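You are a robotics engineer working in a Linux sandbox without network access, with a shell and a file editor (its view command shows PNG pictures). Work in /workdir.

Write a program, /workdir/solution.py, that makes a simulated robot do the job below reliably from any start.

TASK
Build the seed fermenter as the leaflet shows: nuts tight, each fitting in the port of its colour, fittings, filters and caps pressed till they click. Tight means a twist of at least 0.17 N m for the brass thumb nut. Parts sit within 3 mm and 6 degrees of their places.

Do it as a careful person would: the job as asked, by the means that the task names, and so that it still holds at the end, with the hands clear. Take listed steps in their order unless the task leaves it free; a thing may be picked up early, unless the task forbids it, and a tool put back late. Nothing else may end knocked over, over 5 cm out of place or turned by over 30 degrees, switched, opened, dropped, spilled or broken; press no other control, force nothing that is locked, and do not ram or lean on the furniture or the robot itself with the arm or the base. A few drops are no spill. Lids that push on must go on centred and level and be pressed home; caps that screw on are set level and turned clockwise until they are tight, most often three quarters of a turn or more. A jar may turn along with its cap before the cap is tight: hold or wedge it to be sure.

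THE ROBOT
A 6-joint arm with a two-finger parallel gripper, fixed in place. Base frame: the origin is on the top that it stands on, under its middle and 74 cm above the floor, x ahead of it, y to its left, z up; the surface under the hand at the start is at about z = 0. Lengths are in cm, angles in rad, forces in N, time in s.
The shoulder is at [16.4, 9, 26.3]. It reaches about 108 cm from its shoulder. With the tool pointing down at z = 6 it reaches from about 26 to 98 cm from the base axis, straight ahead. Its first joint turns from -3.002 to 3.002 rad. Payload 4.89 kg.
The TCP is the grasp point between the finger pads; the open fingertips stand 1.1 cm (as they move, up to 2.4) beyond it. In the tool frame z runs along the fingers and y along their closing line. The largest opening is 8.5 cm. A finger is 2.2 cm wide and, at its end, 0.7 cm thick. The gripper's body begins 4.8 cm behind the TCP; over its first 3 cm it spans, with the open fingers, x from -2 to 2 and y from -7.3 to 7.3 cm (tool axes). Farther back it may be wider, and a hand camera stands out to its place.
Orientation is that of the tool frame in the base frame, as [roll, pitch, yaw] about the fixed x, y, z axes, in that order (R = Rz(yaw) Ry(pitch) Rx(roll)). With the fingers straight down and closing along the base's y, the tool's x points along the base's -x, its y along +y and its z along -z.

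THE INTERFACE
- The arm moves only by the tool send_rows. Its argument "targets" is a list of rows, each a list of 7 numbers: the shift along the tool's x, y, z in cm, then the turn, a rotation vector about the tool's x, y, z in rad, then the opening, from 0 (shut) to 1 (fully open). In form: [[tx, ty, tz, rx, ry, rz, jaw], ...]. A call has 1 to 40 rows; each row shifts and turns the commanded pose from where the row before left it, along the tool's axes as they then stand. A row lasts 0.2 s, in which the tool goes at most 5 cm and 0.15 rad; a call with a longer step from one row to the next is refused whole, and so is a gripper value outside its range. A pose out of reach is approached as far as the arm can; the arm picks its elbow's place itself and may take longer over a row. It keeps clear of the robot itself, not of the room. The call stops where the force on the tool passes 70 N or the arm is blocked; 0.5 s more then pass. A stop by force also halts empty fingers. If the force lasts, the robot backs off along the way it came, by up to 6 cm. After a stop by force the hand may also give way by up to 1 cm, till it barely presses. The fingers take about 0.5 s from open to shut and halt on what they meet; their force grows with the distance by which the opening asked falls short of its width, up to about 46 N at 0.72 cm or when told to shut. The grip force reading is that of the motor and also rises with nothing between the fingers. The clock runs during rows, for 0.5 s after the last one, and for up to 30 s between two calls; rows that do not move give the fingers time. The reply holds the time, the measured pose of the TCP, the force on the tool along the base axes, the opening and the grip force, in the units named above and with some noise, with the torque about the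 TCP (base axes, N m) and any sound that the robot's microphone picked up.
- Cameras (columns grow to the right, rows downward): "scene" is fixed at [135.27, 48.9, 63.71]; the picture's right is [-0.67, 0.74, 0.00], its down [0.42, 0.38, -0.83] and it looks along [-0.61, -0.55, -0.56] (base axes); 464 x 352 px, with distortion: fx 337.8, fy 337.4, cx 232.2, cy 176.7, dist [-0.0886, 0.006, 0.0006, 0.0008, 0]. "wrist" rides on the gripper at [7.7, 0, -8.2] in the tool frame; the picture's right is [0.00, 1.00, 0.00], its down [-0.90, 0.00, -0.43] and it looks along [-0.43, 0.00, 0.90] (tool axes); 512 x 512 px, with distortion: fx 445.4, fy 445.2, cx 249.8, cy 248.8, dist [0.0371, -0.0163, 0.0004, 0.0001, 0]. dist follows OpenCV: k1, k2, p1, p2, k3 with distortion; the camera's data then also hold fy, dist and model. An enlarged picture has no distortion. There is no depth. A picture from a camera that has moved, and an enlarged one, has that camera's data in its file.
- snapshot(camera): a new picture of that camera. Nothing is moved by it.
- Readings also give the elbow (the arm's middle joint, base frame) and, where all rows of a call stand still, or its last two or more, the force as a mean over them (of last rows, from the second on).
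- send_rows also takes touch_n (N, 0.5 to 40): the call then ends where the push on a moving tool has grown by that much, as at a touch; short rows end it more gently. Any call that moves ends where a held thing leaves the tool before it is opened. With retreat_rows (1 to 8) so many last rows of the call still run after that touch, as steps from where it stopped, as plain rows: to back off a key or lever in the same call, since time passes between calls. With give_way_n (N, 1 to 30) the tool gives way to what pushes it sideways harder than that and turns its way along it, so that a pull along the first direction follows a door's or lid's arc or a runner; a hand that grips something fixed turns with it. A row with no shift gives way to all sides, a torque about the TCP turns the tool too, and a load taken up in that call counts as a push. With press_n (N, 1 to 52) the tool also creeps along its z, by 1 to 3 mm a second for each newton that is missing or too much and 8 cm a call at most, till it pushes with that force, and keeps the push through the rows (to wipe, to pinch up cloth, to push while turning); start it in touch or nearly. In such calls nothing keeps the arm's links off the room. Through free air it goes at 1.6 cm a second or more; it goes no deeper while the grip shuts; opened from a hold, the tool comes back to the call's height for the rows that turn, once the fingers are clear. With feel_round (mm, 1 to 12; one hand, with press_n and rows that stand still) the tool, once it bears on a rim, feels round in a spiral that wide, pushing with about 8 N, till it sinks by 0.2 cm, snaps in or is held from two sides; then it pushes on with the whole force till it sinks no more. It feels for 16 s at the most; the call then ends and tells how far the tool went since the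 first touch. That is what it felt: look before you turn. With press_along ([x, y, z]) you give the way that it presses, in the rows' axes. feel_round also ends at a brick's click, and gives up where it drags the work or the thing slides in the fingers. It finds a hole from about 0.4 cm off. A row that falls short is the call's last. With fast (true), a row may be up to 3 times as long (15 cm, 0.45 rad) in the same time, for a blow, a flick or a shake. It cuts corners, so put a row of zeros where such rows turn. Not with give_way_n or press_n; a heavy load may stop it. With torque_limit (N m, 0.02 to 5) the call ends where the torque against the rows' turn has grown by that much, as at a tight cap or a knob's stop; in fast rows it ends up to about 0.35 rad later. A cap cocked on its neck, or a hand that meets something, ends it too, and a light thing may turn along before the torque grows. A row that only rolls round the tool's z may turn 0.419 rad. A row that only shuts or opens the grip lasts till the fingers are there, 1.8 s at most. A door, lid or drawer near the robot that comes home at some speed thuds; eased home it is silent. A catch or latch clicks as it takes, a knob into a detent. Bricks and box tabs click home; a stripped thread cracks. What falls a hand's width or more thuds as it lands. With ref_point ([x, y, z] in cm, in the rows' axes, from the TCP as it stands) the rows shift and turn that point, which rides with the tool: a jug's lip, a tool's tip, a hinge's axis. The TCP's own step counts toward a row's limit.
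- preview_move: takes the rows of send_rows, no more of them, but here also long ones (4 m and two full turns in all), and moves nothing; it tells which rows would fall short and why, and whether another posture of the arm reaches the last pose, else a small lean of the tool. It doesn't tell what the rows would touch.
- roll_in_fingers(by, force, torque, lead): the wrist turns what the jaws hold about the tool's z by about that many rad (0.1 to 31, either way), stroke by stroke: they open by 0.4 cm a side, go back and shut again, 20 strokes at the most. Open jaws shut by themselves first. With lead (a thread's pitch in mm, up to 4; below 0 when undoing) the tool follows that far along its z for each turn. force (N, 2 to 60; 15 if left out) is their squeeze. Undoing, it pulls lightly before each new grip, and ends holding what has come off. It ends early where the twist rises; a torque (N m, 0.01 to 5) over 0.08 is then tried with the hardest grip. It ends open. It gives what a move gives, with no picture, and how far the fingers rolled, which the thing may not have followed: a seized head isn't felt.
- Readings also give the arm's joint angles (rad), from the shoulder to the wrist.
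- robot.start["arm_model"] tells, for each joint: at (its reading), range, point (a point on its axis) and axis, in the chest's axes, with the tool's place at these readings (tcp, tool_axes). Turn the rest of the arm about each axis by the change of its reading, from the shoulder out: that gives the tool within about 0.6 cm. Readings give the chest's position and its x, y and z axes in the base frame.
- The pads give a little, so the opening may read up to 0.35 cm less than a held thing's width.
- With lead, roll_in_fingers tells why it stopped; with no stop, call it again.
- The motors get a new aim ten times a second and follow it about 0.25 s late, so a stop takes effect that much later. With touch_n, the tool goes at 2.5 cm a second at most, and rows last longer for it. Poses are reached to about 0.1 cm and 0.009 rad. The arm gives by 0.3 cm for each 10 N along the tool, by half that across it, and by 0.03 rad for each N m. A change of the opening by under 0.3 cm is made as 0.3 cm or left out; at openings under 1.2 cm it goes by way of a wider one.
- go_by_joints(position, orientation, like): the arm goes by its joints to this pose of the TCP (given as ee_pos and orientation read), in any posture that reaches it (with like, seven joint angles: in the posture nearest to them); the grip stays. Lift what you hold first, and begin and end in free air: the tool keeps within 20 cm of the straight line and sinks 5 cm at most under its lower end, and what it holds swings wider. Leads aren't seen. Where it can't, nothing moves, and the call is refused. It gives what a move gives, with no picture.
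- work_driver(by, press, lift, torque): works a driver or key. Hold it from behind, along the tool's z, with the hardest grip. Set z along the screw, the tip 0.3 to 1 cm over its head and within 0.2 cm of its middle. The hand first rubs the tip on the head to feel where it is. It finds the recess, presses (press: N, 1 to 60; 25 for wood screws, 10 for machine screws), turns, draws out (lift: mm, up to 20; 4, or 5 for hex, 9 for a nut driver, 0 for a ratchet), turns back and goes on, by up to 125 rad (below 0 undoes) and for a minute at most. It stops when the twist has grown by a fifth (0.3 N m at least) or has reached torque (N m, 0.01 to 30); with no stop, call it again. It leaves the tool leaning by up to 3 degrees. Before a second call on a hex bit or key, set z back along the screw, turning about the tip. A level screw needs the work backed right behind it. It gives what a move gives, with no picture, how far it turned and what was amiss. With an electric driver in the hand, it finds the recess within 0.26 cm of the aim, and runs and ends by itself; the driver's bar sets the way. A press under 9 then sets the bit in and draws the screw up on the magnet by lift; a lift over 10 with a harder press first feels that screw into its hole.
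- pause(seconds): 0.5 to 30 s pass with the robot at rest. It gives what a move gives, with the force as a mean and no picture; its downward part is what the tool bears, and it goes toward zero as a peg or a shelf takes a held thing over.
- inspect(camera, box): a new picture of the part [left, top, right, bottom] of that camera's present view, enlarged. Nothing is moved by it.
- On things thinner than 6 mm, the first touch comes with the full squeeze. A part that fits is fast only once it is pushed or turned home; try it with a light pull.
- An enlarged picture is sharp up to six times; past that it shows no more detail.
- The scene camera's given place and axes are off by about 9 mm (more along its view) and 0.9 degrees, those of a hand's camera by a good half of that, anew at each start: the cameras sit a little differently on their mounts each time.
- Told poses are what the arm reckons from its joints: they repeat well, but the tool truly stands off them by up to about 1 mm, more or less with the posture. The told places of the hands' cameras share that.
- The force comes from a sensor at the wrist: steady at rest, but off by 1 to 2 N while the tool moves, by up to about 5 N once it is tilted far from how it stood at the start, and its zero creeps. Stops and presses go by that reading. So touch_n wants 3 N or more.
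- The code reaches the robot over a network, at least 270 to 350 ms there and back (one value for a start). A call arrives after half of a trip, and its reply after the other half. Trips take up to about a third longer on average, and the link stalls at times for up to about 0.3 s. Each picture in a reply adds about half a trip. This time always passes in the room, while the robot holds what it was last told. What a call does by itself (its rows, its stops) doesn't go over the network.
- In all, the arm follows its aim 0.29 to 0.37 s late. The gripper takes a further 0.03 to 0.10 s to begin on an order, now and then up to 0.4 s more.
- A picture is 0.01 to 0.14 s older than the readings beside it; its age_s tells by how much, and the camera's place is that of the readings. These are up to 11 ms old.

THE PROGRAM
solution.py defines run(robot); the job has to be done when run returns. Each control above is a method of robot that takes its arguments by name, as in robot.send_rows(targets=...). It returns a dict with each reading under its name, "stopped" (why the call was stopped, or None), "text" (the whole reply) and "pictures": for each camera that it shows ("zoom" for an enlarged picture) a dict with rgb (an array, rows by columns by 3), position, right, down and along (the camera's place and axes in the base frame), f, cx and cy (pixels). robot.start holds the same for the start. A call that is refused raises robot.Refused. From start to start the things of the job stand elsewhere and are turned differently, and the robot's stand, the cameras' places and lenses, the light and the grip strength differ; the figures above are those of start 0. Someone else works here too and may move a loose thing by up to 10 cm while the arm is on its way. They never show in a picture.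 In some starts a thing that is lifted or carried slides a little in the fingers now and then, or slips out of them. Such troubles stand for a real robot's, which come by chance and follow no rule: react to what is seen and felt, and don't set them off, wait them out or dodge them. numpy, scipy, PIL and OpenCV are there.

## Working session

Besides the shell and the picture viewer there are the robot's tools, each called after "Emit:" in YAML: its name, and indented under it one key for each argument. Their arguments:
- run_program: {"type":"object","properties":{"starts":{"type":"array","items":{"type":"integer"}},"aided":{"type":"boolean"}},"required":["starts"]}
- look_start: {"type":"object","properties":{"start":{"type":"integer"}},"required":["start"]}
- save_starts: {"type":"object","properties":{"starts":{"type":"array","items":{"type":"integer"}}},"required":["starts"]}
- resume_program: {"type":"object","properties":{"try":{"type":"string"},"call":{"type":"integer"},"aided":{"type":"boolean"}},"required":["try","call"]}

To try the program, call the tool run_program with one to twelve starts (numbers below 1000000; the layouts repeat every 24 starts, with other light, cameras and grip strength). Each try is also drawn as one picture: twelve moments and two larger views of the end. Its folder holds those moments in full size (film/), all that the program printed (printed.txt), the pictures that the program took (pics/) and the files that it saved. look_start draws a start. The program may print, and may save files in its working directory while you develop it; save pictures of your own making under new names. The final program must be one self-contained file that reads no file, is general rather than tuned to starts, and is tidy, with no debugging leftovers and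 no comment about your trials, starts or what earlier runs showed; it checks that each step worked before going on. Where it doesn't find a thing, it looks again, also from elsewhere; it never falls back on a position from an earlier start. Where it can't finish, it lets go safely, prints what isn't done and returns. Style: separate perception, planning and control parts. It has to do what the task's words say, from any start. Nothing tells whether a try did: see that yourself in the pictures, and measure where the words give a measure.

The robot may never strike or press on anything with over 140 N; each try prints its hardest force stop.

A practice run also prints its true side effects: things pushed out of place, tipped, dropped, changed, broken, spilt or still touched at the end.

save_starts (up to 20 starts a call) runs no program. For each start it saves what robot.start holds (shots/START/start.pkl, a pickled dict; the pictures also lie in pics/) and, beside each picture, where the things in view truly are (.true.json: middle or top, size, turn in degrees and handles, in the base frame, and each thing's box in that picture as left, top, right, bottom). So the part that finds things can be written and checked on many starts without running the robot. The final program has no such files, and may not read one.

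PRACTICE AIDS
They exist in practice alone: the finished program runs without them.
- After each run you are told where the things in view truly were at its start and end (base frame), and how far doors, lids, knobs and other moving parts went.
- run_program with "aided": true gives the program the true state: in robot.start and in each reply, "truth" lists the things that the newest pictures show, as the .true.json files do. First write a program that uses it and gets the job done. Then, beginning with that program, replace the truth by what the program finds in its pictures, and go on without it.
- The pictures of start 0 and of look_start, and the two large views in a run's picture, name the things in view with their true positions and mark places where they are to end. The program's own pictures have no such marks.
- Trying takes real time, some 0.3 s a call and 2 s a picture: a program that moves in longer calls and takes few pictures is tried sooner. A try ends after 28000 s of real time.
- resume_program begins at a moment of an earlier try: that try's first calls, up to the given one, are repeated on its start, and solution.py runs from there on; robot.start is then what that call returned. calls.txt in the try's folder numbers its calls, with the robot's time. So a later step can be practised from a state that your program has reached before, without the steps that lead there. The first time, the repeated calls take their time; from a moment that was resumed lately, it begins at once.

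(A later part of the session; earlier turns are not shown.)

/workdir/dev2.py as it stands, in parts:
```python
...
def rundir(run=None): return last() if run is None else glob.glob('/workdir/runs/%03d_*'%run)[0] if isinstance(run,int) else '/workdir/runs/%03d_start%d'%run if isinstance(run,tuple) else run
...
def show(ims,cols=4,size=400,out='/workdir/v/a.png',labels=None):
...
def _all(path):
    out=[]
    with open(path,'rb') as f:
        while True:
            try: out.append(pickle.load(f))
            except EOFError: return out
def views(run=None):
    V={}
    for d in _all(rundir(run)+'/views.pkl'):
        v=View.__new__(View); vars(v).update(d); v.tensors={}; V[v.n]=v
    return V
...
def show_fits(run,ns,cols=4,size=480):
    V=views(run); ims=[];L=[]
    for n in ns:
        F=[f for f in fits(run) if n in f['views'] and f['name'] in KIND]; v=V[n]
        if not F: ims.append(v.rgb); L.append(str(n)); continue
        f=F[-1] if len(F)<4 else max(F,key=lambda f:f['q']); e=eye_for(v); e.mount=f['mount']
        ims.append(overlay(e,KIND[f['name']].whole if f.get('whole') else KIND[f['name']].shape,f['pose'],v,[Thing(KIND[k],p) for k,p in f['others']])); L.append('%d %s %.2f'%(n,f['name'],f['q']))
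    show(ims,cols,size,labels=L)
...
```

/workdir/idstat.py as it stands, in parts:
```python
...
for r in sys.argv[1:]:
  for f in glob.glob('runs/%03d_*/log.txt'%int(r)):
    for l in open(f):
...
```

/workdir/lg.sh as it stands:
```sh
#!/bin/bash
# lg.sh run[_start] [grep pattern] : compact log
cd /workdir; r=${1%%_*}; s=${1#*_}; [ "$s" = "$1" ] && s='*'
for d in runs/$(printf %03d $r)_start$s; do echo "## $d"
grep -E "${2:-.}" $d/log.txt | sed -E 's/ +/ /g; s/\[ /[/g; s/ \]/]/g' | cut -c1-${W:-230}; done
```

View /workdir/v/a.png

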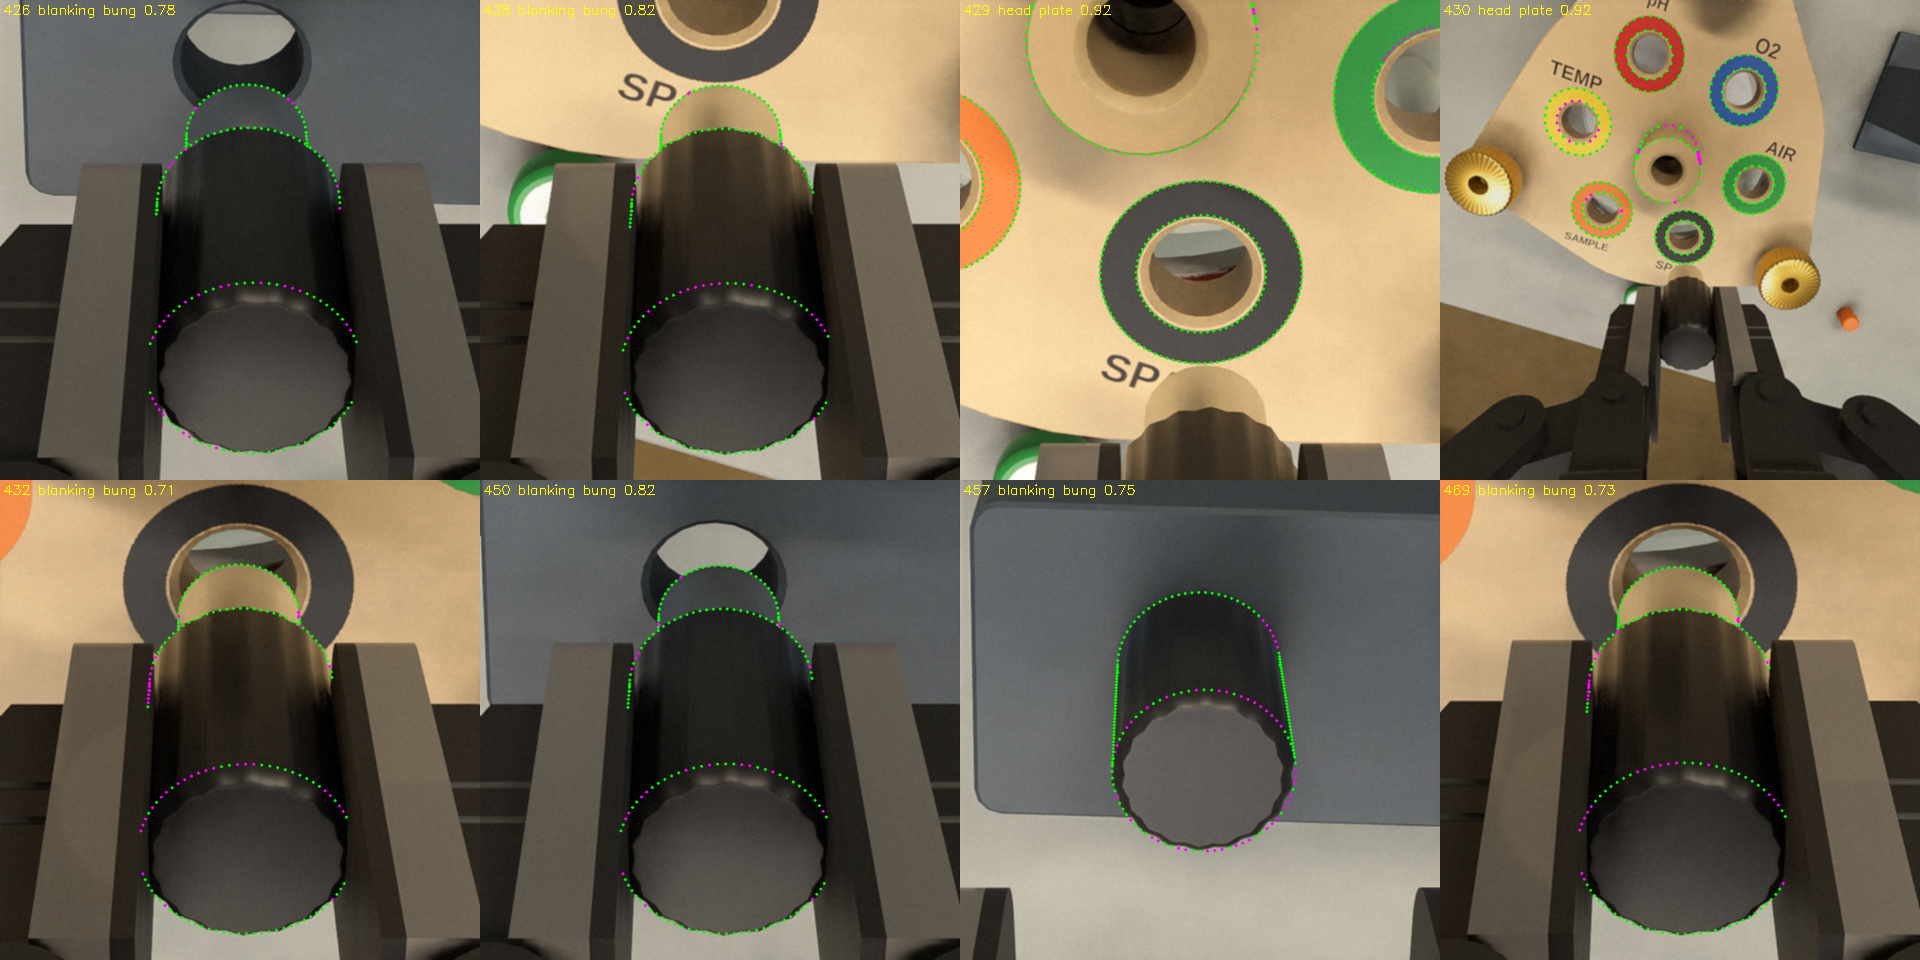

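```bash
cd /workdir && f(){ W=200 ./lg.sh 24_$1 | awk -F'[[|]' -v a=$2 -v b=$3 '$2>=a && $2<=b' | sed 's/stopped in row \([0-9]*\): the force.*/touch\1/' | cut -c1-150; }; f 2 437 452; f 5 446 461; f 6 405 421; python3 -c "
from dev2 import *
show_fits((24,8),[173,175,177,188,190,192,194,198],4,480)
"
```

```text
[437|1435] fit blanking bung [437] q 0.77 d [0.001 0.003 -0.005 -0.016 -0.028 -0.] at [70.09 3.264 15.826 0.082 0.023 20.366]
[438|1446] send_rows 8 [0.04 0. 1.53] {'touch_n': 6} -> z 18.14 F [0.1, 0.2, 1.0] T [-0.04, -0.01, 0.02] o 1.68 g 44.1 touch7
[438|1446] lower to 0.25 got 0.98
[440|1456] send_rows 1 [-0.02 0.01 0.25] {} -> z 17.91 F [-1.2, 0.2, 7.3] T [-0.01, 0.1, 0.0] o 1.68 g 44.3 
[441|1461] send_rows 1 [-0.02 0.01 0.25] {} -> z 17.61 F [-1.5, -0.3, 6.2] T [0.05, 0.01, -0.01] o 1.68 g 43.7 
[443|1471] send_rows 1 [0.04 0.01 0.25] {} -> z 17.60 F [-1.7, -0.8, 8.0] T [0.04, 0.0, 0.0] o 1.68 g 43.8 
[444|1475] send_rows 1 [-0.01 0.03 0.25] {} -> z 17.54 F [-3.0, -0.6, 11.5] T [0.05, 0.02, 0.01] o 1.68 g 44.0 
[445|1480] send_rows 1 [-0.03 0.04 0.25] {} -> z 17.49 F [-0.6, -0.1, 14.9] T [0.04, -0.07, 0.0] o 1.68 g 43.8 
[446|1486] send_rows 1 [-0.01 0.01 0.25] {} -> z 17.43 F [-1.2, -0.1, 19.1] T [0.07, -0.06, 0.01] o 1.68 g 44.2 
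[447|1490] send_rows 1 [-0.02 0.02 0.25] {} -> z 17.35 F [-2.4, 0.3, 24.0] T [0.04, -0.03, 0.02] o 1.68 g 44.1 
[448|1495] send_rows 1 [-0.03 0.03 0.25] {} -> z 16.95 F [-0.7, 0.6, 20.4] T [-0.03, -0.09, 0.02] o 1.68 g 43.2 ['heard: snap']
[449|1500] send_rows 1 [0.05 -0.09 -0.71] {} -> z 16.95 F [-0.7, -0.5, 6.4] T [-0.02, -0.05, 0.02] o 1.68 g 43.5 
[452|1507] gauge blanking bung -0.08 lean 0.6 q [0.84 0.84 0.55 0.48 0.37] [([70.2, 3.2, 14.5], [12.7, 16.4], 1)]
[452|1507] == CHECKPOINT 18 click_in acidity probe real 1507s t 910.4
[452|1508] grasp acidity probe yaw 45 tilt 0 0.3s
[446|1504] fit blanking bung [446] q 0.76 d [-0.003 0.004 -0.008 -0.041 -0.02 0.] at [68.847 -1.967 15.757 0.178 0.111 10.945]
[447|1512] send_rows 8 [0.02 -0.03 1.48] {'touch_n': 6} -> z 18.01 F [-0.6, 0.1, 2.4] T [0.09, 0.06, -0.01] o 1.68 g 51.3 touch8
[447|1512] lower to 0.25 got 0.89
[448|1517] send_rows 1 [0. 0. 0.25] {} -> z 17.95 F [-3.1, 2.2, 6.6] T [0.08, 0.1, 0.01] o 1.68 g 51.9 
[449|1522] send_rows 1 [-0.05 0.01 0.25] {} -> z 17.87 F [-2.3, 0.7, 9.4] T [0.04, 0.1, -0.01] o 1.68 g 52.0 
[450|1526] send_rows 1 [-0.03 0.02 0.25] {} -> z 17.57 F [-2.3, 0.4, 8.2] T [0.07, 0.07, 0.01] o 1.68 g 51.3 
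[452|1535] send_rows 1 [-0.01 0.01 0.25] {} -> z 17.57 F [-2.3, 0.3, 8.3] T [0.08, 0.02, 0.01] o 1.68 g 52.1 
[453|1540] send_rows 1 [-0.02 0.02 0.25] {} -> z 17.56 F [-3.5, 0.5, 12.2] T [0.1, 0.1, 0.02] o 1.68 g 52.2 
[454|1545] send_rows 1 [-0.04 0.03 0.25] {} -> z 17.47 F [-2.7, 2.2, 17.3] T [0.15, 0.13, 0.01] o 1.68 g 51.9 
[455|1550] send_rows 1 [-0.05 0. 0.25] {} -> z 17.44 F [-2.2, 1.0, 22.1] T [0.11, 0.07, 0.02] o 1.68 g 51.7 
[456|1555] send_rows 1 [-0.03 0.01 0.25] {} -> z 17.40 F [-2.9, 0.6, 25.3] T [0.13, 0.09, 0.0] o 1.68 g 51.7 
[457|1559] send_rows 1 [-0.03 0.02 0.25] {} -> z 16.93 F [-1.3, 1.3, 21.6] T [-0.03, 0.02, -0.01] o 1.68 g 51.5 ['heard: snap']
[458|1563] send_rows 1 [0.16 -0.08 -0.73] {} -> z 16.93 F [-1.1, 0.8, 5.6] T [-0.07, -0.14, 0.0] o 1.68 g 51.8 
[461|1570] gauge blanking bung -0.00 lean 0.4 q [0.75 0.76 0.51 0.52 0.35] [([69.0, -2.0, 14.5], [12.7, 16.4], 0)]
[461|1570] == CHECKPOINT 18 click_in acidity probe real 1570s t 923.6
[461|1570] grasp acidity probe yaw 50 tilt 0 0.4s
[405|1243] fit blanking bung [405] q 0.80 d [-0.002 0. -0.004 -0.025 -0.01 -0.] at [68.312 -2.271 15.91 0.187 0.182 9.482]
[406|1250] send_rows 8 [-0.05 -0.01 1.5] {'touch_n': 6} -> z 18.29 F [-0.6, 0.3, 0.8] T [0.15, 0.05, 0.0] o 1.68 g 56.4 touch6
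[406|1250] lower to 0.25 got 0.97
[408|1257] send_rows 1 [-0.02 0. 0.25] {} -> z 18.13 F [-2.1, 0.2, 7.4] T [0.19, 0.13, 0.0] o 1.68 g 56.1 
[409|1260] send_rows 1 [-0.03 0.01 0.25] {} -> z 18.03 F [-3.2, 0.8, 9.1] T [0.12, 0.14, 0.0] o 1.68 g 55.2 
[410|1264] send_rows 1 [-0.05 0.01 0.25] {} -> z 17.73 F [-3.0, 0.6, 9.6] T [0.17, 0.3, 0.01] o 1.68 g 55.6 
[412|1273] send_rows 1 [-0.02 0. 0.25] {} -> z 17.73 F [-2.1, 0.3, 7.2] T [0.17, 0.25, 0.02] o 1.68 g 55.3 
[413|1277] send_rows 1 [-0.03 0.01 0.25] {} -> z 17.73 F [-3.5, 0.7, 11.8] T [0.16, 0.27, 0.01] o 1.68 g 55.8 
[414|1280] send_rows 1 [-0.05 0.02 0.25] {} -> z 17.66 F [-3.5, -0.4, 16.8] T [0.08, 0.24, 0.01] o 1.68 g 55.6 
[415|1284] send_rows 1 [-0.04 0.03 0.25] {} -> z 17.61 F [-3.1, 1.1, 20.4] T [0.12, 0.11, 0.02] o 1.68 g 55.4 
[416|1289] send_rows 1 [-0.05 0.01 0.25] {} -> z 17.56 F [-3.9, 1.7, 25.6] T [0.13, 0.17, 0.01] o 1.68 g 56.0 
[417|1294] send_rows 1 [-0.06 0.01 0.25] {} -> z 17.08 F [-1.7, -0.1, 20.6] T [0.06, 0.02, 0.0] o 1.68 g 56.0 ['heard: snap']
[418|1298] send_rows 1 [0.19 -0.05 -0.72] {} -> z 17.09 F [-2.9, 0.3, 5.2] T [0.1, -0.09, 0.01] o 1.68 g 56.0 
[421|1305] gauge blanking bung -0.06 lean 0.3 q [0.76 0.75 0.52 0.48 0.34] [([68.4, -2.2, 14.5], [12.7, 16.4], 0)]
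[421|1305] == CHECKPOINT 18 click_in acidity probe real 1305s t 824.5
[421|1305] grasp acidity probe yaw 50 tilt 0 0.3s
```

View /workdir/v/a.png

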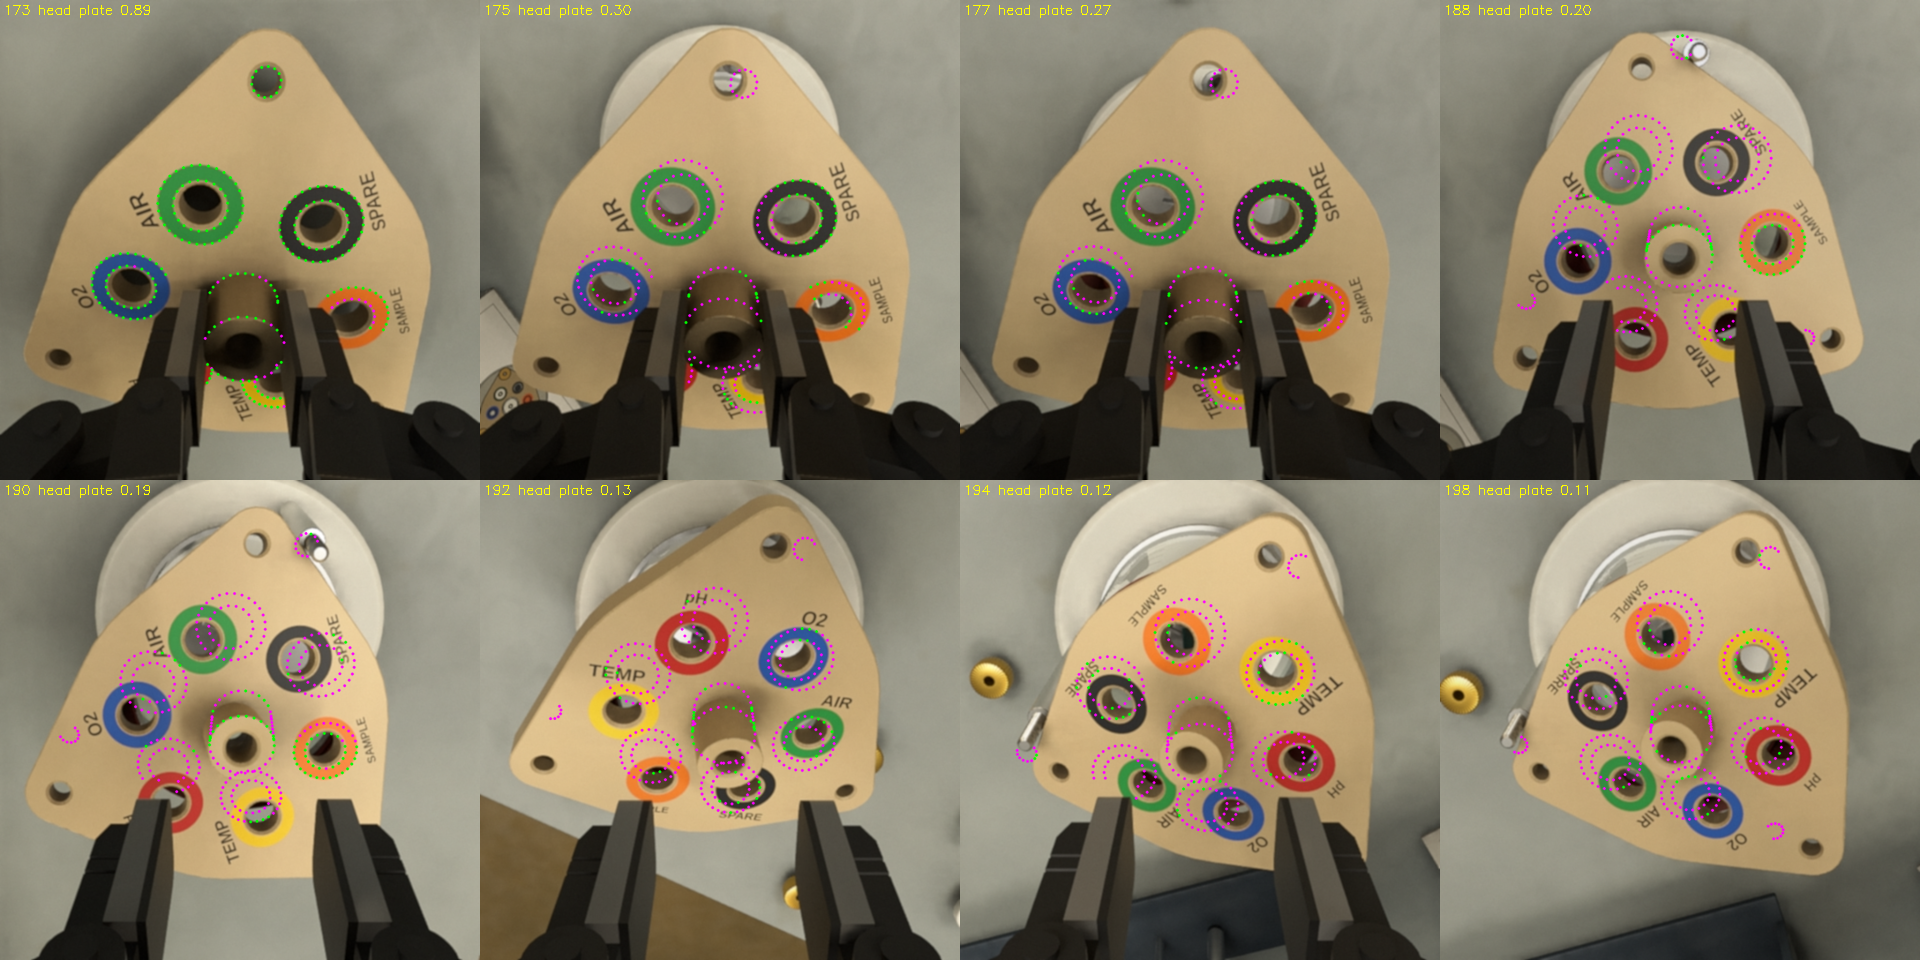

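```bash
cd /workdir && for d in runs/0{1,2}*; do [ -f $d/log.txt ] && grep -H -A2 -B1 "left the tool" $d/log.txt | sed -E 's/ +/ /g; s/runs\///; s/\/log.txt//' | cut -c1-190; done; echo; grep -H "fit .* q" runs/02[1-4]*/log.txt | awk '{k=$1; sub(/\|.*/,"",k); n=$0; if (k==pk) print prev "\n" $0; pk=k; prev=$0}' | grep -vE "\[[0-9]+, [0-9]+\]" | awk '{k=$1; sub(/\|.*/,"",k); if (k==pk) print prev "\n" $0; pk=k; prev=$0}' | sed -E 's/ +/ /g; s/runs\///; s/\/log.txt//; s/ at .*//' | grep -v "seal ring" | head -40
```

```text
023_start0-[548|1414] fit oxygen probe [548] q 0.50 d [ 0.076 0.017 -0.114 0.031 0.312 0.001] at [ 56.753 -22.166 18.756 -0.043 -0.328 0.001]
023_start0:[549|1416] send_rows 10 [-15.27 16.24 -6.26] {} -> z 32.34 F [0.7, -0.5, 0.0] T [0.08, 0.11, 0.0] o 0.0 g 33.2 stopped in row 8: the held thing left the tool; the commanded pose i
023_start0-[549|1416] !! TROUBLE the oxygen probe is not where it was
023_start0-[555|1421] identify oxygen probe [ 69.074 -15.306] -> [ 69.09 -15.148] q 0.18 off 0.6
023_start2-[325|650] gauge thumb nut 0.18 [([77.9, 1.2, 15.4], [14.5, 16.2], 0)]
023_start2:[327|672] send_rows 16 [0. 0. 0.1] {'torque_limit': 0.08} -> z 16.75 F [6.7, 0.7, -0.9] T [0.07, -0.06, 0.02] o 2.29 g 3.0 stopped in row 12: the held thing left the tool; the com
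023_start2-[328|678] == CHECKPOINT 8 screw_on thumb nut real 678s t 578.5
023_start2-[328|679] grasp thumb nut yaw -75 tilt 0 0.4s
023_start4-[265|370] fit thumb nut [265] q 0.28 d [-0.386 -0.023 -0.54 -0.679 7.418 0.008] at [62.071 12.982 1.958 0.684 -7.428 -0.002]
023_start4:[266|371] send_rows 11 [ -9.58 -21.49 -15.62] {} -> z 6.49 F [0.3, -0.4, 0.5] T [0.06, 0.06, -0.01] o 0.0 g 48.3 stopped in row 1: the held thing left the tool; the commanded pose
023_start4-[266|371] !! TROUBLE the thumb nut is not where it was
023_start4-[272|376] identify thumb nut [62.373 12.931] -> [62.419 12.987] q 0.75 off 0.0
024_start1-[149|187] fit sleeve [149] q 0.79 d [ 0.058 -0.021 0.03 0.162 -0.45 0. ] at [80.575 12.796 2.518 -0.174 0.453 0.008]
024_start1:[150|189] send_rows 40 [ 10.97 -3.61 -19.31] {} -> z 25.52 F [-0.5, -0.1, 0.6] T [0.0, -0.05, 0.0] o 0.0 g 33.6 stopped in row 13: the held thing left the tool; the commanded pose
024_start1-[150|189] !! TROUBLE the sleeve is not where it was
024_start1-[150|189] drop failed sleeve the sleeve is not where it was
024_start4-[171|227] fit head plate [171] q 0.90 d [-0.019 -0.012 -0.019 0.038 0.084 -0.648] at [ 90.704 -6.513 2.557 0.406 0.117 -171.349]
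024_start4:[172|229] send_rows 10 [ 19.97 2.63 -15.61] {} -> z 22.60 F [-0.2, -0.8, -0.1] T [0.13, -0.04, -0.01] o 0.0 g 47.9 stopped in row 7: the held thing left the tool; the commanded po
024_start4-[172|229] !! TROUBLE the head plate is not where it was
024_start4-[178|234] identify head plate [89.812 -6.38 ] -> [89.936 -6.386] q 0.92 off 1.0

023_start0:[548|1414] fit oxygen probe [548] q 0.49 d [ 0.013 0.019 -0.015 0.025 0.055 0. ]
023_start0:[548|1414] fit oxygen probe [548] q 0.50 d [ 0.076 0.017 -0.114 0.031 0.312 0.001]
023_start3:[445|1371] fit blanking bung [445] q 0.47 d [-0.008 0.02 -0.006 0.134 0.043 0. ]
023_start3:[445|1371] fit blanking bung [445] q 0.70 d [-0.07 0.085 -0.118 -0.578 0.044 -0.001]
023_start3:[483|1538] fit acidity probe [483] q 0.49 d [ 0.002 0.022 0.004 0.301 -0.033 0.002]
023_start3:[483|1538] fit acidity probe [483] q 0.40 d [ 0.03 0.149 0.167 4.314 -0.537 0.026]
023_start3:[503|1574] fit oxygen probe [503] q 0.48 d [-0.012 -0. -0.001 0.005 0.025 -0. ]
023_start3:[503|1574] fit oxygen probe [503] q 0.52 d [-0.114 -0.01 -0.163 0.077 -0.327 0.002]
023_start4:[265|370] fit thumb nut [265] q 0.02 d [ 0.001 -0. 0.002 -0.003 0.036 0. ]
023_start4:[265|370] fit thumb nut [265] q 0.28 d [-0.386 -0.023 -0.54 -0.679 7.418 0.008]
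024_start1:[61|75] fit acidity probe [61] q 0.47 d [-0.013 0.022 -0.003 0.502 0.546 0.002]
024_start1:[61|75] fit acidity probe [61] q 0.70 d [ 0.106 -0.044 -0.197 1.211 0.815 0.006]
024_start1:[72|89] fit sample cap [72] q 0.48 d [ 0.016 -0.007 0.013 -0.293 -0.426 -0.003]
024_start1:[72|89] fit sample cap [72] q 0.57 d [ 0.234 -0.135 0.251 -1.36 -1.933 -0.015]
024_start2:[489|1612] fit oxygen probe [489] q 0.46 d [ 0.007 -0.042 -0.02 -0.033 -0.032 -0. ]
024_start2:[489|1612] fit oxygen probe [489] q 0.34 d [ 0.015 -0.009 0.491 0.631 -5.649 -0.051]
024_start2:[491|1617] fit oxygen probe [491] q 0.48 d [ 0.007 -0.006 -0.018 0.04 0.145 0. ]
024_start2:[491|1617] fit oxygen probe [491] q 0.45 d [-0.093 -0.021 0.207 0.267 -1.066 0.003]
024_start2:[562|1815] fit air sparger [562] q 0.49 d [-0.017 -0.006 -0.024 -0.133 0.397 -0.001]
024_start2:[562|1815] fit air sparger [562] q 0.70 d [ 0.127 0.036 -0.691 0.013 -0.133 -0. ]
024_start2:[634|2006] fit condenser [634] q 0.36 d [-0.017 -0. -0.025 -0.026 -0.007 -0. ]
024_start2:[634|2006] fit condenser [634] q 0.72 d [ 0.014 0.015 -0.304 -0.111 0.338 0. ]
024_start5:[179|239] fit head plate [179] q 0.22 d [-0.016 -0.004 0.033 0.037 0.685 -0.241]
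024_start5:[179|239] fit head plate [179] q 0.27 d [-0.153 0.018 0.026 0.257 4.038 -0.097]
024_start5:[181|243] fit head plate [181] q 0.23 d [-0.022 0.004 0.005 0.035 0.404 -0.056]
024_start5:[181|243] fit head plate [181] q 0.25 d [-0.059 0.009 0.003 0.098 1.301 -0.06 ]
024_start5:[183|249] fit head plate [183] q 0.21 d [-0.036 -0.003 0.016 0.029 0.484 -0.057]
024_start5:[183|249] fit head plate [183] q 0.27 d [-0.122 0.002 -0.091 0.054 2.729 0.891]
024_start5:[185|254] fit head plate [185] q 0.27 d [-0.038 0.002 -0.006 0.03 0.685 0.152]
024_start5:[185|254] fit head plate [185] q 0.27 d [-0.093 0.018 0.037 0.134 1.473 0.004]
024_start8:[175|229] fit head plate [175] q 0.22 d [-0.02 0.009 -0.051 -0.011 -0.037 -0.14 ]
024_start8:[175|229] fit head plate [175] q 0.30 d [ 0.247 -0.078 -0.4 -2.315 -7.14 -0.029]
024_start8:[177|232] fit head plate [177] q 0.29 d [-0.005 -0.003 -0.007 -0.058 -0.099 -0.2 ]
024_start8:[177|232] fit head plate [177] q 0.27 d [-0.039 0.014 -0.065 0.518 1.597 -0.022]
```

```bash
cd /workdir
python3 -c "
from dev2 import *
import dev2
ims=[];L=[]
for r in ((24,0),(24,1)):
    V=views(r)
    for tag,n,t in dev2._all(rundir(r)+'/drops.pkl'):
        if tag=='near' and t['tilt']>3: ims.append(V[n]); L.append('%d %d %s %s'%(r[1],n,t['name'][-14:],t['tilt']))
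print(len(ims))
show(ims,6,320,labels=L)
"
```

```text
12
```

View /workdir/v/a.png

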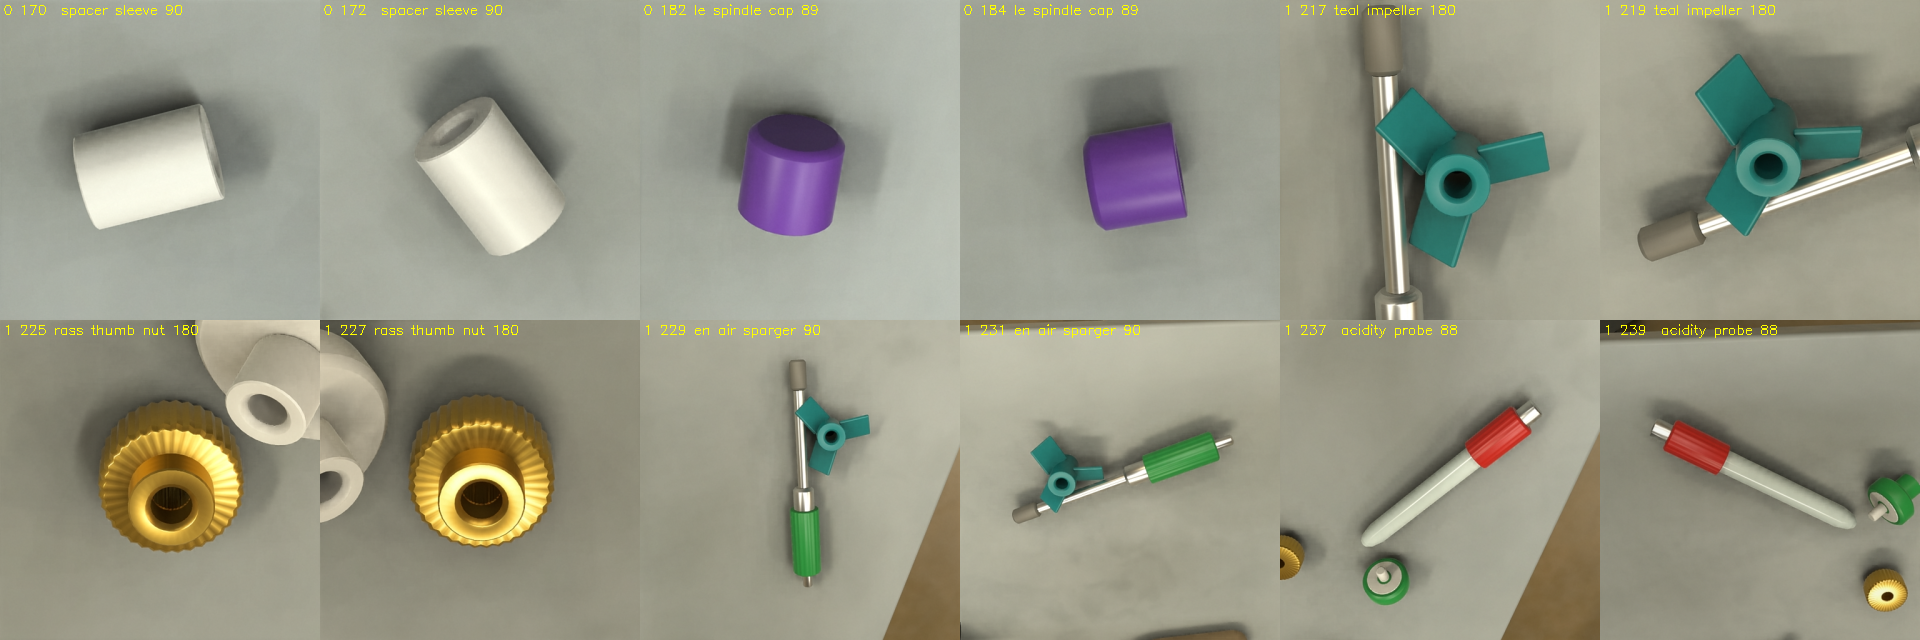

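```bash
cd /workdir && python3 -c "
from dev2 import *
import dev2
ims=[];L=[]
for r in ((24,0),(24,1)):
    V=views(r)
    D=dev2._all(rundir(r)+'/drops.pkl')
    for tag,n,t in D:
        if tag=='station': ims.append(V[n]); L.append('%d %d'%(r[1],n))
    print(r,[(tag[0],n,t['name'].split()[-1],t['tilt']) for tag,n,t in D if tag!='station'])
    print(sorted(glob.glob(rundir(r)+'/ck*')), V[n].size)
show(ims,5,384,labels=L)
"
```

```text
(24, 0) [('z', 137, 'turbine', 0), ('z', 138, 'sleeve', 90), ('z', 139, 'impeller', 0), ('z', 140, 'nut', 0), ('z', 143, 'turbine', 0), ('z', 144, 'impeller', 0), ('z', 147, 'sleeve', 90), ('z', 148, 'cap', 89), ('z', 149, 'nut', 0), ('z', 150, 'nut', 0), ('z', 151, 'nut', 0), ('z', 154, 'sleeve', 90), ('z', 155, 'cap', 89), ('z', 156, 'nut', 0), ('z', 157, 'nut', 0), ('z', 158, 'nut', 0), ('z', 159, 'sensor', 90), ('z', 162, 'turbine', 0), ('z', 163, 'impeller', 0), ('z', 164, 'nut', 0), ('n', 166, 'turbine', 0), ('n', 168, 'turbine', 0), ('n', 170, 'sleeve', 90), ('n', 172, 'sleeve', 90), ('n', 174, 'impeller', 0), ('n', 176, 'impeller', 0), ('n', 178, 'nut', 0), ('n', 180, 'nut', 0), ('n', 182, 'cap', 89), ('n', 184, 'cap', 89), ('n', 186, 'nut', 0), ('n', 188, 'nut', 0), ('n', 190, 'nut', 0), ('n', 192, 'nut', 0)]
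['/workdir/runs/024_start0/ck0134.pkl'] [512 512]
(24, 1) [('z', 177, 'turbine', 0), ('z', 178, 'sleeve', 0), ('z', 179, 'impeller', 180), ('z', 180, 'nut', 0), ('z', 181, 'nut', 180), ('z', 182, 'sparger', 90), ('z', 185, 'impeller', 180), ('z', 186, 'sparger', 90), ('z', 189, 'turbine', 0), ('z', 190, 'sleeve', 0), ('z', 191, 'nut', 0), ('z', 192, 'nut', 180), ('z', 193, 'nut', 0), ('z', 194, 'probe', 88), ('z', 197, 'nut', 0), ('z', 198, 'nut', 180), ('z', 199, 'nut', 0), ('z', 200, 'probe', 88), ('z', 203, 'turbine', 0), ('z', 204, 'sleeve', 0), ('z', 205, 'impeller', 180), ('z', 206, 'nut', 180), ('z', 207, 'sparger', 90), ('n', 209, 'turbine', 0), ('n', 211, 'turbine', 0), ('n', 213, 'sleeve', 0), ('n', 215, 'sleeve', 0), ('n', 217, 'impeller', 180), ('n', 219, 'impeller', 180), ('n', 221, 'nut', 0), ('n', 223, 'nut', 0), ('n', 225, 'nut', 180), ('n', 227, 'nut', 180), ('n', 229, 'sparger', 90), ('n', 231, 'sparger', 90), ('n', 233, 'nut', 0), ('n', 235, 'nut', 0), ('n', 237, 'probe', 88), ('n', 239, 'probe', 88)]
['/workdir/runs/024_start1/ck0174.pkl'] [512 512]
```

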